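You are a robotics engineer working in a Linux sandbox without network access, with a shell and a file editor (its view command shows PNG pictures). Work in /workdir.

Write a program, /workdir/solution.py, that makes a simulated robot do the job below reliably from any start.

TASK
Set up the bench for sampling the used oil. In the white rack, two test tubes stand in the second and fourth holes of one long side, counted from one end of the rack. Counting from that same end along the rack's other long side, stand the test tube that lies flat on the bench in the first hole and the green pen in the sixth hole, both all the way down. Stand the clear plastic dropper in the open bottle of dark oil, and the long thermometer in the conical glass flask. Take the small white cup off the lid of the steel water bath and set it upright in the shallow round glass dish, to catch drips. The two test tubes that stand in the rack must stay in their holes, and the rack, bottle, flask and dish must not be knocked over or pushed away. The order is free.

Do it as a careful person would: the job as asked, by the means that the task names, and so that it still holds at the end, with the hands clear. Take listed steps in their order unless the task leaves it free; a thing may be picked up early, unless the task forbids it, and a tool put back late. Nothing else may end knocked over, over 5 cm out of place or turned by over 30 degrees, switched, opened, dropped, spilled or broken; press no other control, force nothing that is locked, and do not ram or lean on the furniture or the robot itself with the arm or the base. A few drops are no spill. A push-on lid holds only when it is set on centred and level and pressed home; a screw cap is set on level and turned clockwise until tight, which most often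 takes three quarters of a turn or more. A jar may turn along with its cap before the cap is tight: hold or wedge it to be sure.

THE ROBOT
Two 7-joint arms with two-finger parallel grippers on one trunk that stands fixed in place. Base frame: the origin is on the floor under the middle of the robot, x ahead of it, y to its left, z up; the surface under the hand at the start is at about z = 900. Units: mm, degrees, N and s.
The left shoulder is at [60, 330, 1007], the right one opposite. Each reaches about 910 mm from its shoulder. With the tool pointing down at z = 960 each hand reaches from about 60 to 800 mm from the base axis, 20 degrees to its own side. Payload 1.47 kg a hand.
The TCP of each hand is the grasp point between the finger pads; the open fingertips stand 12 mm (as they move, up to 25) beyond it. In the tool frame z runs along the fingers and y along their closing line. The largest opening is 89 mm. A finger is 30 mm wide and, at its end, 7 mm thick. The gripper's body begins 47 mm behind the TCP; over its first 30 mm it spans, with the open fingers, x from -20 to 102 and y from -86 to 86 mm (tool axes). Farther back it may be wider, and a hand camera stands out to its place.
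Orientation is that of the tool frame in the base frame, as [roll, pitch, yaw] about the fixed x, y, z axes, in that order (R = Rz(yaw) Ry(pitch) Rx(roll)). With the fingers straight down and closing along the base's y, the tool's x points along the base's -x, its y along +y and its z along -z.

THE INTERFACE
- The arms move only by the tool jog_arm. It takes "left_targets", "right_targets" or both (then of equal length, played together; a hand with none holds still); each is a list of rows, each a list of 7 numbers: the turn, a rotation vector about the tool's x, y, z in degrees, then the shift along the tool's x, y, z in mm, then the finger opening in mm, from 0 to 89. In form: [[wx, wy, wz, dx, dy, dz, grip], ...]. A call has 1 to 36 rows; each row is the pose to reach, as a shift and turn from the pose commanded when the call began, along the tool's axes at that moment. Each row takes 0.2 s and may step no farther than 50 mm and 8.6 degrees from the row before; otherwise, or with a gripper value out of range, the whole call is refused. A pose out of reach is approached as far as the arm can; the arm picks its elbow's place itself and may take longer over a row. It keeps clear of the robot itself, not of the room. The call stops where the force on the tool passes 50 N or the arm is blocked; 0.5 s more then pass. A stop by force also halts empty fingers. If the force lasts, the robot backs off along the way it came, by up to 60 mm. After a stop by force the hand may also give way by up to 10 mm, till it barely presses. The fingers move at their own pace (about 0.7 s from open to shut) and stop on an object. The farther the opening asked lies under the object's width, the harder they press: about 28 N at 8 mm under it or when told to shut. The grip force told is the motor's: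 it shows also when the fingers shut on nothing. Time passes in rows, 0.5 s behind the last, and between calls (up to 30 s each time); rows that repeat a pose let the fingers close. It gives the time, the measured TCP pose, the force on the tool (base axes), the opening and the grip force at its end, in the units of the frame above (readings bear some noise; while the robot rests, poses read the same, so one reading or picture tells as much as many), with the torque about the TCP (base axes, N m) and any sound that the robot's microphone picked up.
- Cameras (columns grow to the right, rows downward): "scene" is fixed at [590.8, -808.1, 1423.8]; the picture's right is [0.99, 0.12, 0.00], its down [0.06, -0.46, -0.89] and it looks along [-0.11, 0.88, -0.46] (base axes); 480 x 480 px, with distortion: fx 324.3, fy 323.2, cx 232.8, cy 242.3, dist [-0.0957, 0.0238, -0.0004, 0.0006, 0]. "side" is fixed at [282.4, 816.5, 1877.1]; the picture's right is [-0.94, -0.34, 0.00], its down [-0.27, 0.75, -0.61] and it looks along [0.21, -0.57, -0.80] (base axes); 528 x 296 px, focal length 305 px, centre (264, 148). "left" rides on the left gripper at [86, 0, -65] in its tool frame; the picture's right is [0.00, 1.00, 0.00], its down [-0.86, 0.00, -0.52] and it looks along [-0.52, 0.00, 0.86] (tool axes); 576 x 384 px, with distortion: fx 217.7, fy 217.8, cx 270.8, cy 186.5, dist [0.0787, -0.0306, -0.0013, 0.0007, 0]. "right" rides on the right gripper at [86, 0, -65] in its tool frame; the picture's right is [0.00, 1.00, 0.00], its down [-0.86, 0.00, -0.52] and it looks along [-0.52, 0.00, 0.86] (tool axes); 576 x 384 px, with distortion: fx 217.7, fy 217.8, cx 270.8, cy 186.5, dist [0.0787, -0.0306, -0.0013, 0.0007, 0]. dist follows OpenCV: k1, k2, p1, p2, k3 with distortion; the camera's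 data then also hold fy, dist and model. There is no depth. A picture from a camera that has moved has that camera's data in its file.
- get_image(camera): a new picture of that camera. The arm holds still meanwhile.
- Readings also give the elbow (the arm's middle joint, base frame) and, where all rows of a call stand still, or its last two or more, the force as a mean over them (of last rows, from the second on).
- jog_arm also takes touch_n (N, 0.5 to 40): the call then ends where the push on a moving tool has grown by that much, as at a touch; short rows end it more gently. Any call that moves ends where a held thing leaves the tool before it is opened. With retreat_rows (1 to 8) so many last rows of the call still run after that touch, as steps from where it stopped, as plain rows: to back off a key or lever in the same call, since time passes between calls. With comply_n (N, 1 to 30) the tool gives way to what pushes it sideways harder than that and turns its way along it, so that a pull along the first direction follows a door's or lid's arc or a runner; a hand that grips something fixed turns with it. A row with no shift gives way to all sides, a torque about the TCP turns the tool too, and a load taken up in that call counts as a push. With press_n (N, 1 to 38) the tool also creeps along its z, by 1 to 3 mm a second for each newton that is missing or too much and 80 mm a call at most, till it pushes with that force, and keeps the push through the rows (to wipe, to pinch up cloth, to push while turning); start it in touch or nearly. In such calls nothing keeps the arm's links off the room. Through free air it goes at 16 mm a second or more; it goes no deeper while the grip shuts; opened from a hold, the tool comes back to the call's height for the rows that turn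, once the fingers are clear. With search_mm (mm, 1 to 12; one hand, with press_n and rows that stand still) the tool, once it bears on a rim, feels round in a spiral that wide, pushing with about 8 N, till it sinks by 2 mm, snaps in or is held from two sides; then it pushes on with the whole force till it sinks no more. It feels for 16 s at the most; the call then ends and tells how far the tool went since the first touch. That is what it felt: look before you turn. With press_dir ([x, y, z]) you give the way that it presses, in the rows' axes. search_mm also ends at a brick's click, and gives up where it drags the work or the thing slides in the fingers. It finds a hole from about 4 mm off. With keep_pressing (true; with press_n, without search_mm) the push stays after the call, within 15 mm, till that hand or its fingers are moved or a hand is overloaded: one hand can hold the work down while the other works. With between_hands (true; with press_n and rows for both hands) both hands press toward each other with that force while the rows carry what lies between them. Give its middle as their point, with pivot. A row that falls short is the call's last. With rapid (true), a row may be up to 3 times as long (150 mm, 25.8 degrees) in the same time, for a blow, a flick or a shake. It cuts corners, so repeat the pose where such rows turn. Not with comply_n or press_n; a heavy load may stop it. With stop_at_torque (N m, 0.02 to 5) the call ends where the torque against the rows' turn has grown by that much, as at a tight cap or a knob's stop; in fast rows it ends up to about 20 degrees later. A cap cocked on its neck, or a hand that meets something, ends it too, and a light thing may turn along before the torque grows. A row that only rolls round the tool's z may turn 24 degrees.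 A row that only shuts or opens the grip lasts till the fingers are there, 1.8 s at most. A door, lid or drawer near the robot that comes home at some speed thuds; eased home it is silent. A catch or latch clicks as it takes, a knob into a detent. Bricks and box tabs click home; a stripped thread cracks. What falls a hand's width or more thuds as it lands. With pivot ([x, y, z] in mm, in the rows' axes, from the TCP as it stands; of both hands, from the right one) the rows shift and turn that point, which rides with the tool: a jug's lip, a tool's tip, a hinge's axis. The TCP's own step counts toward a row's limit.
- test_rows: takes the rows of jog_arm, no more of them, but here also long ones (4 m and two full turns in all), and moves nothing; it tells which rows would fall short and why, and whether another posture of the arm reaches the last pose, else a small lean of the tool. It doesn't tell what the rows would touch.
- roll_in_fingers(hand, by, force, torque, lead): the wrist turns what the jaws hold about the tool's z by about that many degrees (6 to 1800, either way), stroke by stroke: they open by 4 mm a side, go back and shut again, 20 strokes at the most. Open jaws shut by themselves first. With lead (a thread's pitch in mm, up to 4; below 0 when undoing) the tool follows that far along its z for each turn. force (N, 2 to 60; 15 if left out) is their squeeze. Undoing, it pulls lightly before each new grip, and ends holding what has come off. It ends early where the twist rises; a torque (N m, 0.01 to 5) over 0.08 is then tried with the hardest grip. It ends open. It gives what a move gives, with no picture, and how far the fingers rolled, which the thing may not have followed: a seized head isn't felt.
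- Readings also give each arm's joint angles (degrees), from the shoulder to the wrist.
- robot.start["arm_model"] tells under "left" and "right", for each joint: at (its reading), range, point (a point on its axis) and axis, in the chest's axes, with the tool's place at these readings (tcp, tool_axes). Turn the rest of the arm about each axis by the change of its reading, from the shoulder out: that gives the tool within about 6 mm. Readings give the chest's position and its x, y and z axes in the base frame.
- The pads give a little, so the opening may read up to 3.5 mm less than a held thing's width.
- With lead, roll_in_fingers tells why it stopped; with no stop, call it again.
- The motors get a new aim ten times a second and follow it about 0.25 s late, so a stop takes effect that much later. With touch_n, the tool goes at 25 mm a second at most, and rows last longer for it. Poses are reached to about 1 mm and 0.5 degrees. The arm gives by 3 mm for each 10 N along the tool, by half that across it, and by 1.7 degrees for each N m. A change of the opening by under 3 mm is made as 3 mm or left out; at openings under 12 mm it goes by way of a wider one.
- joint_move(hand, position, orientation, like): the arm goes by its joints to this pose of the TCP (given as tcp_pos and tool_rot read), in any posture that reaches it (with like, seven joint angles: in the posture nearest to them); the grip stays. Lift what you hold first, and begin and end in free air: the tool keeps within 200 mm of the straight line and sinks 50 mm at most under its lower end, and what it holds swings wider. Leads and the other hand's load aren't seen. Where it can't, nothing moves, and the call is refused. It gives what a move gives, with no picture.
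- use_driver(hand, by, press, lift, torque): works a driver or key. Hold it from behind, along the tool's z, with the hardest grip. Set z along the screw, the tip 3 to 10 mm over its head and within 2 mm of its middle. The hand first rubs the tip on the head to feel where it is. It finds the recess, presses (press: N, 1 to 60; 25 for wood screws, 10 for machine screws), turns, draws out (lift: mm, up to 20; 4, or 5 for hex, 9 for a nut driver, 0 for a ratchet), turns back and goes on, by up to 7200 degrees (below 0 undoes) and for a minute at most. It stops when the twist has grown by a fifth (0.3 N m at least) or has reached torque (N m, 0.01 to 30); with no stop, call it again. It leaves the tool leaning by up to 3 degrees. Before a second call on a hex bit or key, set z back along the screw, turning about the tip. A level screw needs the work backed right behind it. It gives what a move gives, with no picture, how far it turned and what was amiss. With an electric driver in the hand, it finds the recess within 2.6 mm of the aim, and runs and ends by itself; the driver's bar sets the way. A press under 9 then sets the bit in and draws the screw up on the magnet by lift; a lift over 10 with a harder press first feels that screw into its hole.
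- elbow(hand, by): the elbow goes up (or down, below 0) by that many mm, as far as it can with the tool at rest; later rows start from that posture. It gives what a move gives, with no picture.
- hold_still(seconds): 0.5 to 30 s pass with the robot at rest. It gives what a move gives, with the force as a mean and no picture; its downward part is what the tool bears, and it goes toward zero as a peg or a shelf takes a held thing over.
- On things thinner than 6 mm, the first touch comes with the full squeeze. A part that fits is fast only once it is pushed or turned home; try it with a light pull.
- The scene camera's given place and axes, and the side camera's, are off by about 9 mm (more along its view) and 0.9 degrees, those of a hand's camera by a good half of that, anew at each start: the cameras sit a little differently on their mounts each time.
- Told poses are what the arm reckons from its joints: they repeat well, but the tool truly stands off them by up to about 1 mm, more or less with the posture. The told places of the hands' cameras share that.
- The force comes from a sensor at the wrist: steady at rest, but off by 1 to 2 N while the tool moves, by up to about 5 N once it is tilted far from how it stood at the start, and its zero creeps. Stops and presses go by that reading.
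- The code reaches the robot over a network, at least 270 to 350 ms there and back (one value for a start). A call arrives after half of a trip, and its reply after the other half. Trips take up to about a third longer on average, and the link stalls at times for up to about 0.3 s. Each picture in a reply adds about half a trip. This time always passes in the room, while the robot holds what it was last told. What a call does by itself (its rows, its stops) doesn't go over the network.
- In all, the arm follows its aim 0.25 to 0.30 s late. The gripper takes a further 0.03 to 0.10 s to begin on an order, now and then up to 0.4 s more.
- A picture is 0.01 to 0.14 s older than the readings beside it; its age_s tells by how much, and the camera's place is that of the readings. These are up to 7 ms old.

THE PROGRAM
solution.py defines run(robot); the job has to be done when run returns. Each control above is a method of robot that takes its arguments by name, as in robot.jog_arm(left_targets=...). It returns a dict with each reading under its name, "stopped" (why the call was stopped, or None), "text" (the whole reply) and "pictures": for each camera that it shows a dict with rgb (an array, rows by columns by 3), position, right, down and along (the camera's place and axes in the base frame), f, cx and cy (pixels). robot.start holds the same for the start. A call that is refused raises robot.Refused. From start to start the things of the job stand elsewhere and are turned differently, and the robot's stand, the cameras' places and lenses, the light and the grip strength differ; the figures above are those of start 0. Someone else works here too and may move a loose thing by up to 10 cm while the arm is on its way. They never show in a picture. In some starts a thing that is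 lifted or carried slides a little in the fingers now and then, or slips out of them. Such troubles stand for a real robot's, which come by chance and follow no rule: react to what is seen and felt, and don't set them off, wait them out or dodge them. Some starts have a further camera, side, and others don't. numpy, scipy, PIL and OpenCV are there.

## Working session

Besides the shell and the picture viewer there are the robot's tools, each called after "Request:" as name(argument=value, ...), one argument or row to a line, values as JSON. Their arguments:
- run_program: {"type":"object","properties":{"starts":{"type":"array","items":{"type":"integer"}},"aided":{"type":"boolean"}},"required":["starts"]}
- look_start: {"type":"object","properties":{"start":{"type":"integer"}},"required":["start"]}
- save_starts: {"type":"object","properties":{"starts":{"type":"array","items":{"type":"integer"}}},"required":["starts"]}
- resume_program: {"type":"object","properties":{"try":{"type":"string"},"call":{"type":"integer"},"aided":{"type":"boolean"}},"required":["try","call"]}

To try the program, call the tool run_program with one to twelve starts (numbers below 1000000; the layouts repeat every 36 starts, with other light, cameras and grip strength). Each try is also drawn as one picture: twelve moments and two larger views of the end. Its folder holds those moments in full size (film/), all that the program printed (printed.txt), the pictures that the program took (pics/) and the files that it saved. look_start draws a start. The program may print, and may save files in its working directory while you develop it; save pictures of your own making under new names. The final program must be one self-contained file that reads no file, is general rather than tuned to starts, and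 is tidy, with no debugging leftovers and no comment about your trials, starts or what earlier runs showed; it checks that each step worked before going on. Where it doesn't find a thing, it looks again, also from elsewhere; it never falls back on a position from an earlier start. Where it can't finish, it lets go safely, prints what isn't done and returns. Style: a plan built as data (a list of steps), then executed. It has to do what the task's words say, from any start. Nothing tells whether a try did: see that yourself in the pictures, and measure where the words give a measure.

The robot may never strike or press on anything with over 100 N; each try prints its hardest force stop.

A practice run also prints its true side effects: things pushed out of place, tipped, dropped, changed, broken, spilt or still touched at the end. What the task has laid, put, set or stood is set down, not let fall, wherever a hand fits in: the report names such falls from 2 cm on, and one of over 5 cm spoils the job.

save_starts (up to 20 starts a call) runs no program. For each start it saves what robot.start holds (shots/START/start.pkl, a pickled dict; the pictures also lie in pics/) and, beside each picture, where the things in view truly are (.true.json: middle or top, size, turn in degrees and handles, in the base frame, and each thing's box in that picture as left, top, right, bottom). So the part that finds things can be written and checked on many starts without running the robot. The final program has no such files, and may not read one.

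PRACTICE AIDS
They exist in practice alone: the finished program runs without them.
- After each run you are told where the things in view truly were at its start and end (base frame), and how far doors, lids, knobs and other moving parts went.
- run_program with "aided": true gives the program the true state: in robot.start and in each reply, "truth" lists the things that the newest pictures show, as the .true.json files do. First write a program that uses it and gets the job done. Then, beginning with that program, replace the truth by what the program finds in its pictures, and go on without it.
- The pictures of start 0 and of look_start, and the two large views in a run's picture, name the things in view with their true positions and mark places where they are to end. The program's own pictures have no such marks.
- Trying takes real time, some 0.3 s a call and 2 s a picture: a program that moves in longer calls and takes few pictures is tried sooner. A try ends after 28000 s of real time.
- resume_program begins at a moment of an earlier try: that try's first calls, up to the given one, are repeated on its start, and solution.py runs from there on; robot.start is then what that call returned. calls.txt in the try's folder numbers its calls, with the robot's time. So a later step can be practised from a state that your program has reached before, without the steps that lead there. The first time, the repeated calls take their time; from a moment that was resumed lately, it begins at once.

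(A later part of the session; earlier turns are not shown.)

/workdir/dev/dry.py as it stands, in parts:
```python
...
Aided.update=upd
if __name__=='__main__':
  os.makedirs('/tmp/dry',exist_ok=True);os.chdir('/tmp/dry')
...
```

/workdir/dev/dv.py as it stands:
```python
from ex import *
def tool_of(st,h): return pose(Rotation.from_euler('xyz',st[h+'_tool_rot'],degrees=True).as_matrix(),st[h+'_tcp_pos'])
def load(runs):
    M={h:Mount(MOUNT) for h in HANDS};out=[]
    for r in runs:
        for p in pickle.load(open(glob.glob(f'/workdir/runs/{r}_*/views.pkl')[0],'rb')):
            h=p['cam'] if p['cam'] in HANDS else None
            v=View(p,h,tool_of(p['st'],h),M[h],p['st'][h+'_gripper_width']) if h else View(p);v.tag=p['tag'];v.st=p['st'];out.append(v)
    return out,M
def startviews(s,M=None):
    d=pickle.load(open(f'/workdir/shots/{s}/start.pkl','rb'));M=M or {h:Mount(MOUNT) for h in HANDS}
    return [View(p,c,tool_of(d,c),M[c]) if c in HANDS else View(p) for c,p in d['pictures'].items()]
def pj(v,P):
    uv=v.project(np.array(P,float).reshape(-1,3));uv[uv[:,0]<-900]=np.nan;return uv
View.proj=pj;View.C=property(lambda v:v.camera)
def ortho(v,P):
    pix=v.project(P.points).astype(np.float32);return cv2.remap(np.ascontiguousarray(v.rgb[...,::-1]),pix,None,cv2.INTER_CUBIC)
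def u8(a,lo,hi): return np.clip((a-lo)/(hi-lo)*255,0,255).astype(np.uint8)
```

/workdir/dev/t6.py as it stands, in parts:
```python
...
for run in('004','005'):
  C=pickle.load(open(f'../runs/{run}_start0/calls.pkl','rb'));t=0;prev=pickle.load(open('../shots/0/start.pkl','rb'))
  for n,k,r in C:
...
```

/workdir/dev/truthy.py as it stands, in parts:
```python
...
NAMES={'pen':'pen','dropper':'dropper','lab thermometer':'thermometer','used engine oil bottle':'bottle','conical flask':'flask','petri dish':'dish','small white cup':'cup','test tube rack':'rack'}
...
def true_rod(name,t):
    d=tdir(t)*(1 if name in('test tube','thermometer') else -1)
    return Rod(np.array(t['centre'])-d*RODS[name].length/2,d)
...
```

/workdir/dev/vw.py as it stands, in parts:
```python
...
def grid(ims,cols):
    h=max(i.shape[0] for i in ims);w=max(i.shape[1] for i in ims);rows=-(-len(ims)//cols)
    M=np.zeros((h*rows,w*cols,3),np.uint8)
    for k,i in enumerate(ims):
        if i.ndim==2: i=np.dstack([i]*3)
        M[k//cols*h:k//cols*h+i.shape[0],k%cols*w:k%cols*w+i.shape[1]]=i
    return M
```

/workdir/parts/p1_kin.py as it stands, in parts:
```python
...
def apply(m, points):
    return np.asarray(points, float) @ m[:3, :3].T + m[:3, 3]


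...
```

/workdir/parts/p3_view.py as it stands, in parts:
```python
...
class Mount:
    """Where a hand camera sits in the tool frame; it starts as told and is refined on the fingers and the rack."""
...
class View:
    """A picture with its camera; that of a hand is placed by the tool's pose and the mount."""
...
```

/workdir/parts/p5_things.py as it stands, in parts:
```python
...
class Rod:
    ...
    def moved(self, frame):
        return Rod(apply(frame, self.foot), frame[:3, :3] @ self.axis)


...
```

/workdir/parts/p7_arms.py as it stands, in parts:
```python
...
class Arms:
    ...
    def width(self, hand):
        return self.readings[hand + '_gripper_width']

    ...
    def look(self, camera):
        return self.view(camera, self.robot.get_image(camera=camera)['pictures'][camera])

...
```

Request:
run_program(
  starts=[1],
  aided=true,
)

```text
start 1: the program ran to its end; ended at 309 s after 143 calls; force stops 0; side effects: none; picture: runs/008_start1/film.png
truly, at the start (base frame, mm): pen middle [467.0, -12.0, 905.0], turned 102.0 degrees; rk top [809.0, -188.0, 904.0], turned -55.0 degrees; dropper middle [340.0, -327.0, 907.0], turned 107.0 degrees; used engine oil bottle middle [526.0, -333.0, 966.0], turned -122.0 degrees; lab thermometer middle [376.0, -9.0, 905.0], turned 75.0 degrees; conical flask middle [599.0, -161.0, 972.0], turned 141.0 degrees; test tube middle [634.0, 72.0, 908.0], turned 157.0 degrees; rk top [722.0, -65.0, 904.0], turned -55.0 degrees; small white cup middle [570.0, 635.0, 1198.0], turned -90.0 degrees; petri dish middle [406.0, 265.0, 907.0], turned -104.0 degrees; test tube middle [761.0, -70.0, 979.0], turned 179.0 degrees; test tube middle [796.0, -119.0, 979.0], turned 179.0 degrees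; warming bath return hose middle [673.0, 330.0, 1283.0]; steel bath lid middle [565.0, 460.0, 1207.0], turned -90.0 degrees
truly, at the end (base frame, mm): pen middle [802.0, -188.0, 974.0], turned -33.0 degrees; rk top [811.0, -189.0, 904.0], turned -55.0 degrees; dropper middle [524.0, -336.0, 981.0], turned 35.0 degrees; used engine oil bottle middle [526.0, -333.0, 966.0], turned -122.0 degrees; lab thermometer middle [589.0, -157.0, 1054.0], turned 146.0 degrees; conical flask middle [599.0, -161.0, 972.0], turned 141.0 degrees; test tube middle [723.0, -63.0, 979.0], turned 92.0 degrees; rk top [723.0, -66.0, 904.0], turned -55.0 degrees; small white cup middle [407.0, 264.0, 915.0], turned -91.0 degrees; petri dish middle [406.0, 265.0, 907.0], turned -104.0 degrees; test tube middle [762.0, -71.0, 979.0], turned 179.0 degrees; test tube middle [797.0, -120.0, 979.0], turned 179.0 degrees; steel bath lid middle [565.0, 460.0, 1207.0], turned -90.0 degrees; warming bath return hose middle [673.0, 330.0, 1283.0]
truly, parts that move: centrifuge speed knob turns from 0 (shut) to 270 (open) degrees: 0 at the start, 0 to 0 on the way, 0 at the end; centrifuge lid turns from 0 (shut) to 100 (open) degrees: -0 at the start, -0 to -0 on the way, -0 at the end; rotameter valve turns from 0 (shut) to 270 (open) degrees: 0 at the start, 0 to 0 on the way, 0 at the end; upper boss wing screw turns from 0 (shut) to 180 (open) degrees: 0 at the start, 0 to 0 on the way, 0 at the end; warming bath socket flap turns from 0 (shut) to 115 (open) degrees: 28.3 at the start, 28.3 to 28.3 on the way, 28.3 at the end; centrifuge power button slides from 0 (shut) to 2 (open) mm: -0 at the start, -0 to -0 on the way, -0 at the end; warming bath switch turns from -10 (shut) to 10 (open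) degrees: 10 at the start, 10 to 10 on the way, 10 at the end; centre boss thumb screw turns from 0 (shut) to 180 (open) degrees: -0 at the start, -0 to -0 on the way, -0 at the end
test tube 21 right Grasp(grip=122, pitch=15, camera_at_foot=False, roll=0.0)
test tube left to go [ 0.8  0.7 -0.3] [-2.1  1.   0.8]
 t 101.5 137
pen 27 right Grasp(grip=114, pitch=25, camera_at_foot=False, roll=0.0)
pen left to go [0.1 0.3 0.5] [-0.5  1.2 -0.2]
 t 143.8 211
dropper 26 right Grasp(grip=137, pitch=25, camera_at_foot=False, roll=0.0)
dropper left to go [ 0.1  0.7 -4.3] [-0.7  0.6  1.5]
 t 187.7 297
cup left -30
cup width 29.2
cup left to go [ 0.4 -0.4  2.9] [0.7 0.2 1. ]
 t 235.9 392
thermometer 10 left Grasp(grip=195, pitch=0, camera_at_foot=False, roll=0.0)
thermometer left to go [-0.2 -0.4 -2.3] [0.2 0.6 0.8]
 t 281.9 464
real 502 in calls 486
```

View /workdir/runs/008_start1/film.png

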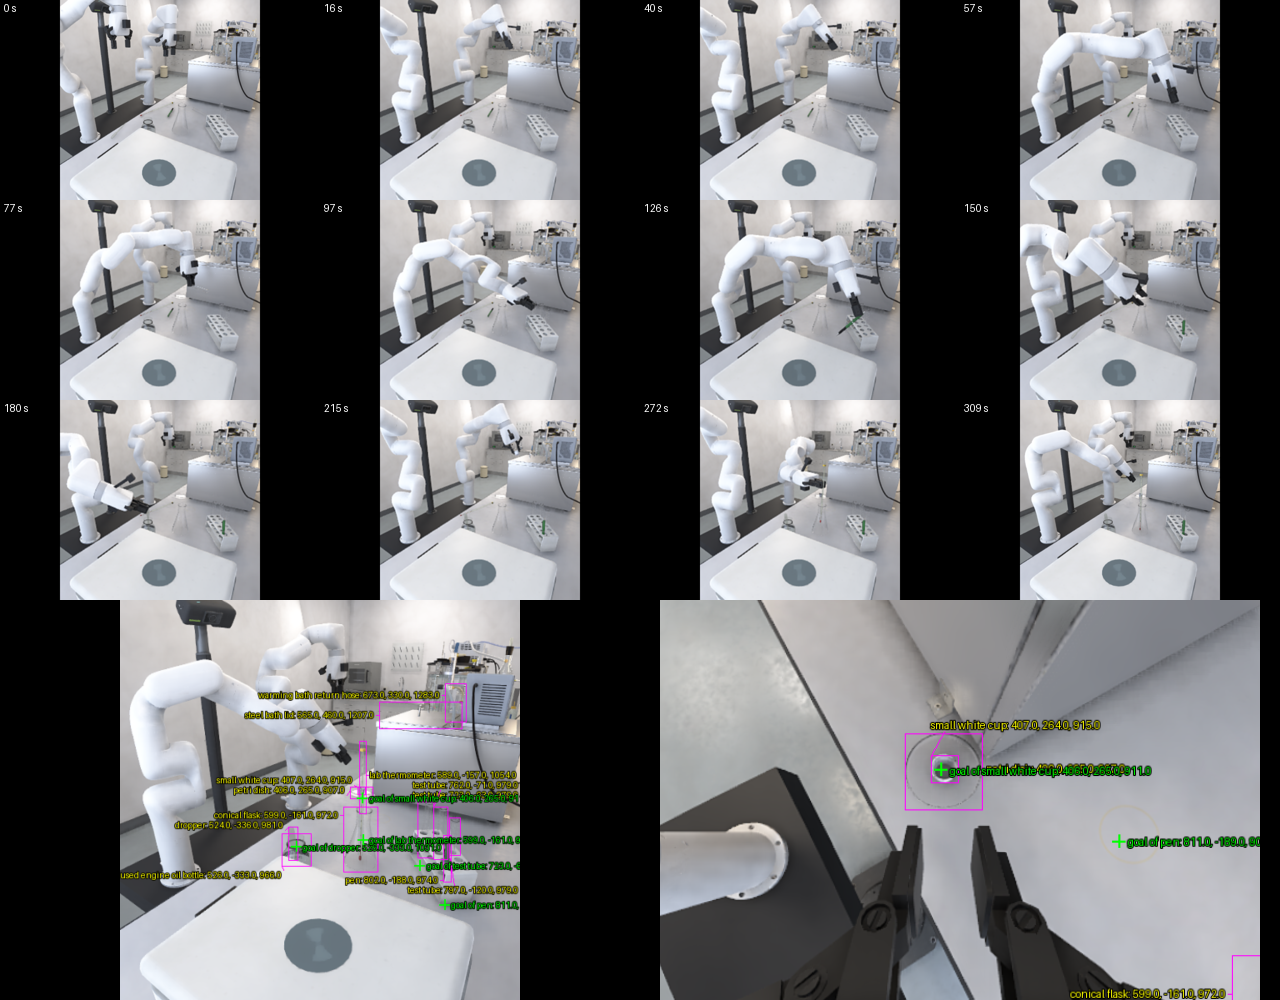

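```bash
cd /workdir/dev; cat > lg.py <<'EOF'
from truthy import *
def rundir(r): return glob.glob(f'/workdir/runs/{int(r):03d}_*')[0]
def calls(r): return pickle.load(open(rundir(r)+'/calls.pkl','rb'))
def logs(r): return pickle.load(open(rundir(r)+'/views.pkl','rb'))
def mkviews(r,M=None):
    M=M or {h:Mount(MOUNT) for h in HANDS};out=[]
    for l in logs(r):
        v=View(l['picture'],l['hand'],l['tool'],M.get(l['hand']),l['opening'],l['load']);v.tag=l['tag'];v.truth=l['truth'];v.call=l['call'];out.append(v)
    return out,M
def sheet(vs,idx,cols=3,k=1,out='a.png'):
    ims=[]
    for i in idx:
        im=big(vs[i],k);cv2.putText(im,f"{i} {vs[i].hand} {vs[i].tag[-30:]}",(3,14),0,.45,(0,0,255));ims.append(im)
    cv2.imwrite(out,grid(ims,cols))
def inhand(r):
    """pose of the things near a hand, in its tool frame, call by call"""
    for i,(n,k,rd,T,dt) in enumerate(calls(r)):
        if 'time' not in rd or not T or n=='get_image': continue
        for h in HANDS:
            if rd[h+'_finger_force']<5: continue
            I=np.linalg.inv(tool_of(rd,h))
            for t in T:
                nm=NAMES.get(t['name'],t['name'])
                if nm in RODS:
                    rod=true_rod(nm,t).moved(I);s=-(rod.foot-[0,0,20])@rod.axis
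                    if np.linalg.norm(rod.at(np.clip(s,0,RODS[nm].length))-[0,0,20])<25: yield i+1,n,h,nm,rod,rd
                elif nm=='cup' and np.linalg.norm(apply(I,t['centre']))<50: yield i+1,n,h,nm,Rod(apply(I,t['centre']),np.array([0,0,t['tilt']])),rd
if __name__=='__main__':
    if sys.argv[1]=='hand':
        for i,n,h,nm,rod,rd in inhand(sys.argv[2]): print(i,n[:3],h[0],nm[:4],rod.foot.round(),round(np.degrees(np.arctan2(rod.axis[2],rod.axis[0]))) if nm!='cup' else rod.axis[2],rd[h+'_gripper_width'],rd[h+'_finger_force'])
    if sys.argv[1]=='list':
        print([(i,l['hand'],l['tag'].split()[-2:]) for i,l in enumerate(logs(sys.argv[2]))])
    if sys.argv[1]=='show': sheet(mkviews(sys.argv[2])[0],eval(sys.argv[3]),int(sys.argv[4]),float(sys.argv[5]))
EOF
python lg.py hand 8; python - <<'EOF'
from lg import *
C=calls(8)
for n in('get_image','joint_move','jog_arm'): print(n,len([c for c in C if c[0]==n]),round(sum(c[4] for c in C if c[0]==n)))
print([(i,l['hand'],l['tag'].split()[-1]) for i,l in enumerate(logs(8))])
EOF
```

```text
38 jog r test [-120.   -0.   51.] -15 16.0 21.7
39 jog r test [-120.    1.   54.] -16 16.0 21.8
40 joi r test [-119.    1.   54.] -16 16.0 21.5
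41 joi r test [-115.    6.   62.] -23 16.0 22.0
43 joi r test [-119.    1.   53.] -15 16.0 21.8
44 joi r test [-118.    1.   53.] -15 16.0 21.6
45 jog r test [-119.    0.   52.] -15 16.0 22.1
48 jog r test [-119.    1.   52.] -14 16.0 21.3
49 jog r test [-119.    0.   53.] -15 16.0 21.9
58 jog r pen [-104.    5.   73.] -23 11.9 27.8
59 jog r pen [-105.    6.   73.] -23 11.9 27.8
63 joi r pen [26.  3. 15.] 155 11.9 28.2
64 jog r pen [26.  4. 15.] 155 11.9 27.7
66 jog r pen [26.  2. 16.] 155 11.9 28.0
67 jog r pen [26.  4. 15.] 155 11.9 27.4
76 jog r drop [-125.   -0.   83.] -25 12.9 23.5
77 jog r drop [-125.    1.   83.] -25 12.9 23.1
80 joi r drop [ 15. -16.  17.] 154 12.9 23.2
81 joi r drop [16.  0. 17.] 155 12.9 23.4
82 jog r drop [17.  1. 18.] 155 12.9 23.0
84 jog r drop [16.  1. 17.] 155 12.9 23.3
85 jog r drop [17.  1. 17.] 155 12.9 23.3
86 jog r drop [17.  1. 18.] 155 12.9 23.0
98 jog l cup [ 6. -1. 24.] 1 29.2 13.3
99 jog l cup [ 6. -1. 25.] 1 29.2 13.2
100 joi l cup [ 7.  0. 25.] 41 29.2 13.9
101 joi l cup [ 6. -0. 25.] 68 29.2 14.2
102 joi l cup [ 6.  1. 25.] 73 29.2 13.0
104 joi l cup [ 7. -0. 24.] 39 29.2 14.0
105 joi l cup [ 7. -0. 24.] 1 29.2 14.1
106 jog l cup [ 6. -1. 25.] 1 29.2 14.1
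107 jog l cup [ 6. -1. 25.] 1 29.2 14.0
117 jog l ther [-195.   -0.   19.] 0 10.9 28.1
118 jog l ther [-195.   -0.   19.] 0 10.9 28.2
119 joi l ther [-192.   10.   42.] -9 10.9 28.1
121 joi l ther [-194.    2.   20.] 0 10.9 28.0
122 jog l ther [-193.    1.   20.] 0 10.9 27.5
124 jog l ther [-194.    2.   20.] 0 10.9 27.6
125 jog l ther [-194.    1.   20.] 0 10.9 27.4
126 jog l ther [-194.    1.   19.] 0 10.9 27.8
get_image 29 56
joint_move 63 215
jog_arm 51 215
[(0, None, 'run'), (1, 'right', 'run'), (2, 'left', 'run'), (3, None, 'run'), (4, 'left', 'look_at'), (5, 'left', 'look_at'), (6, 'left', 'look_at'), (7, 'right', 'look_at'), (8, 'right', 'look_at'), (9, 'left', 'look_at'), (10, 'left', 'look_at'), (11, 'right', 'look_at'), (12, 'right', 'look_at'), (13, 'right', 'locate'), (14, 'right', 'look_at'), (15, 'right', 'hover_check'), (16, None, 'hover_check'), (17, 'right', 'locate'), (18, 'right', 'look_at'), (19, 'right', 'hover_check'), (20, 'right', 'locate'), (21, 'right', 'look_at'), (22, 'right', 'hover_check'), (23, 'left', 'look_at'), (24, 'left', 'locate'), (25, 'left', 'look_at'), (26, 'left', 'locate'), (27, 'left', 'look_at'), (28, 'left', 'hover_check'), (29, 'right', 'look_at'), (30, 'right', 'look_at'), (31, 'right', 'look_at'), (32, 'right', 'look_at')]
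```

```bash
cd /workdir/dev; python lg.py show 8 "[4,5,6,7,8,13,14,15,17,18,20,21]" 3 1.15; cp a.png b.png;  python lg.py show 8 "[22,23,24,25,26,27,28,29,30,31,32,19]" 3 1.15
```

```text
(no output)
```

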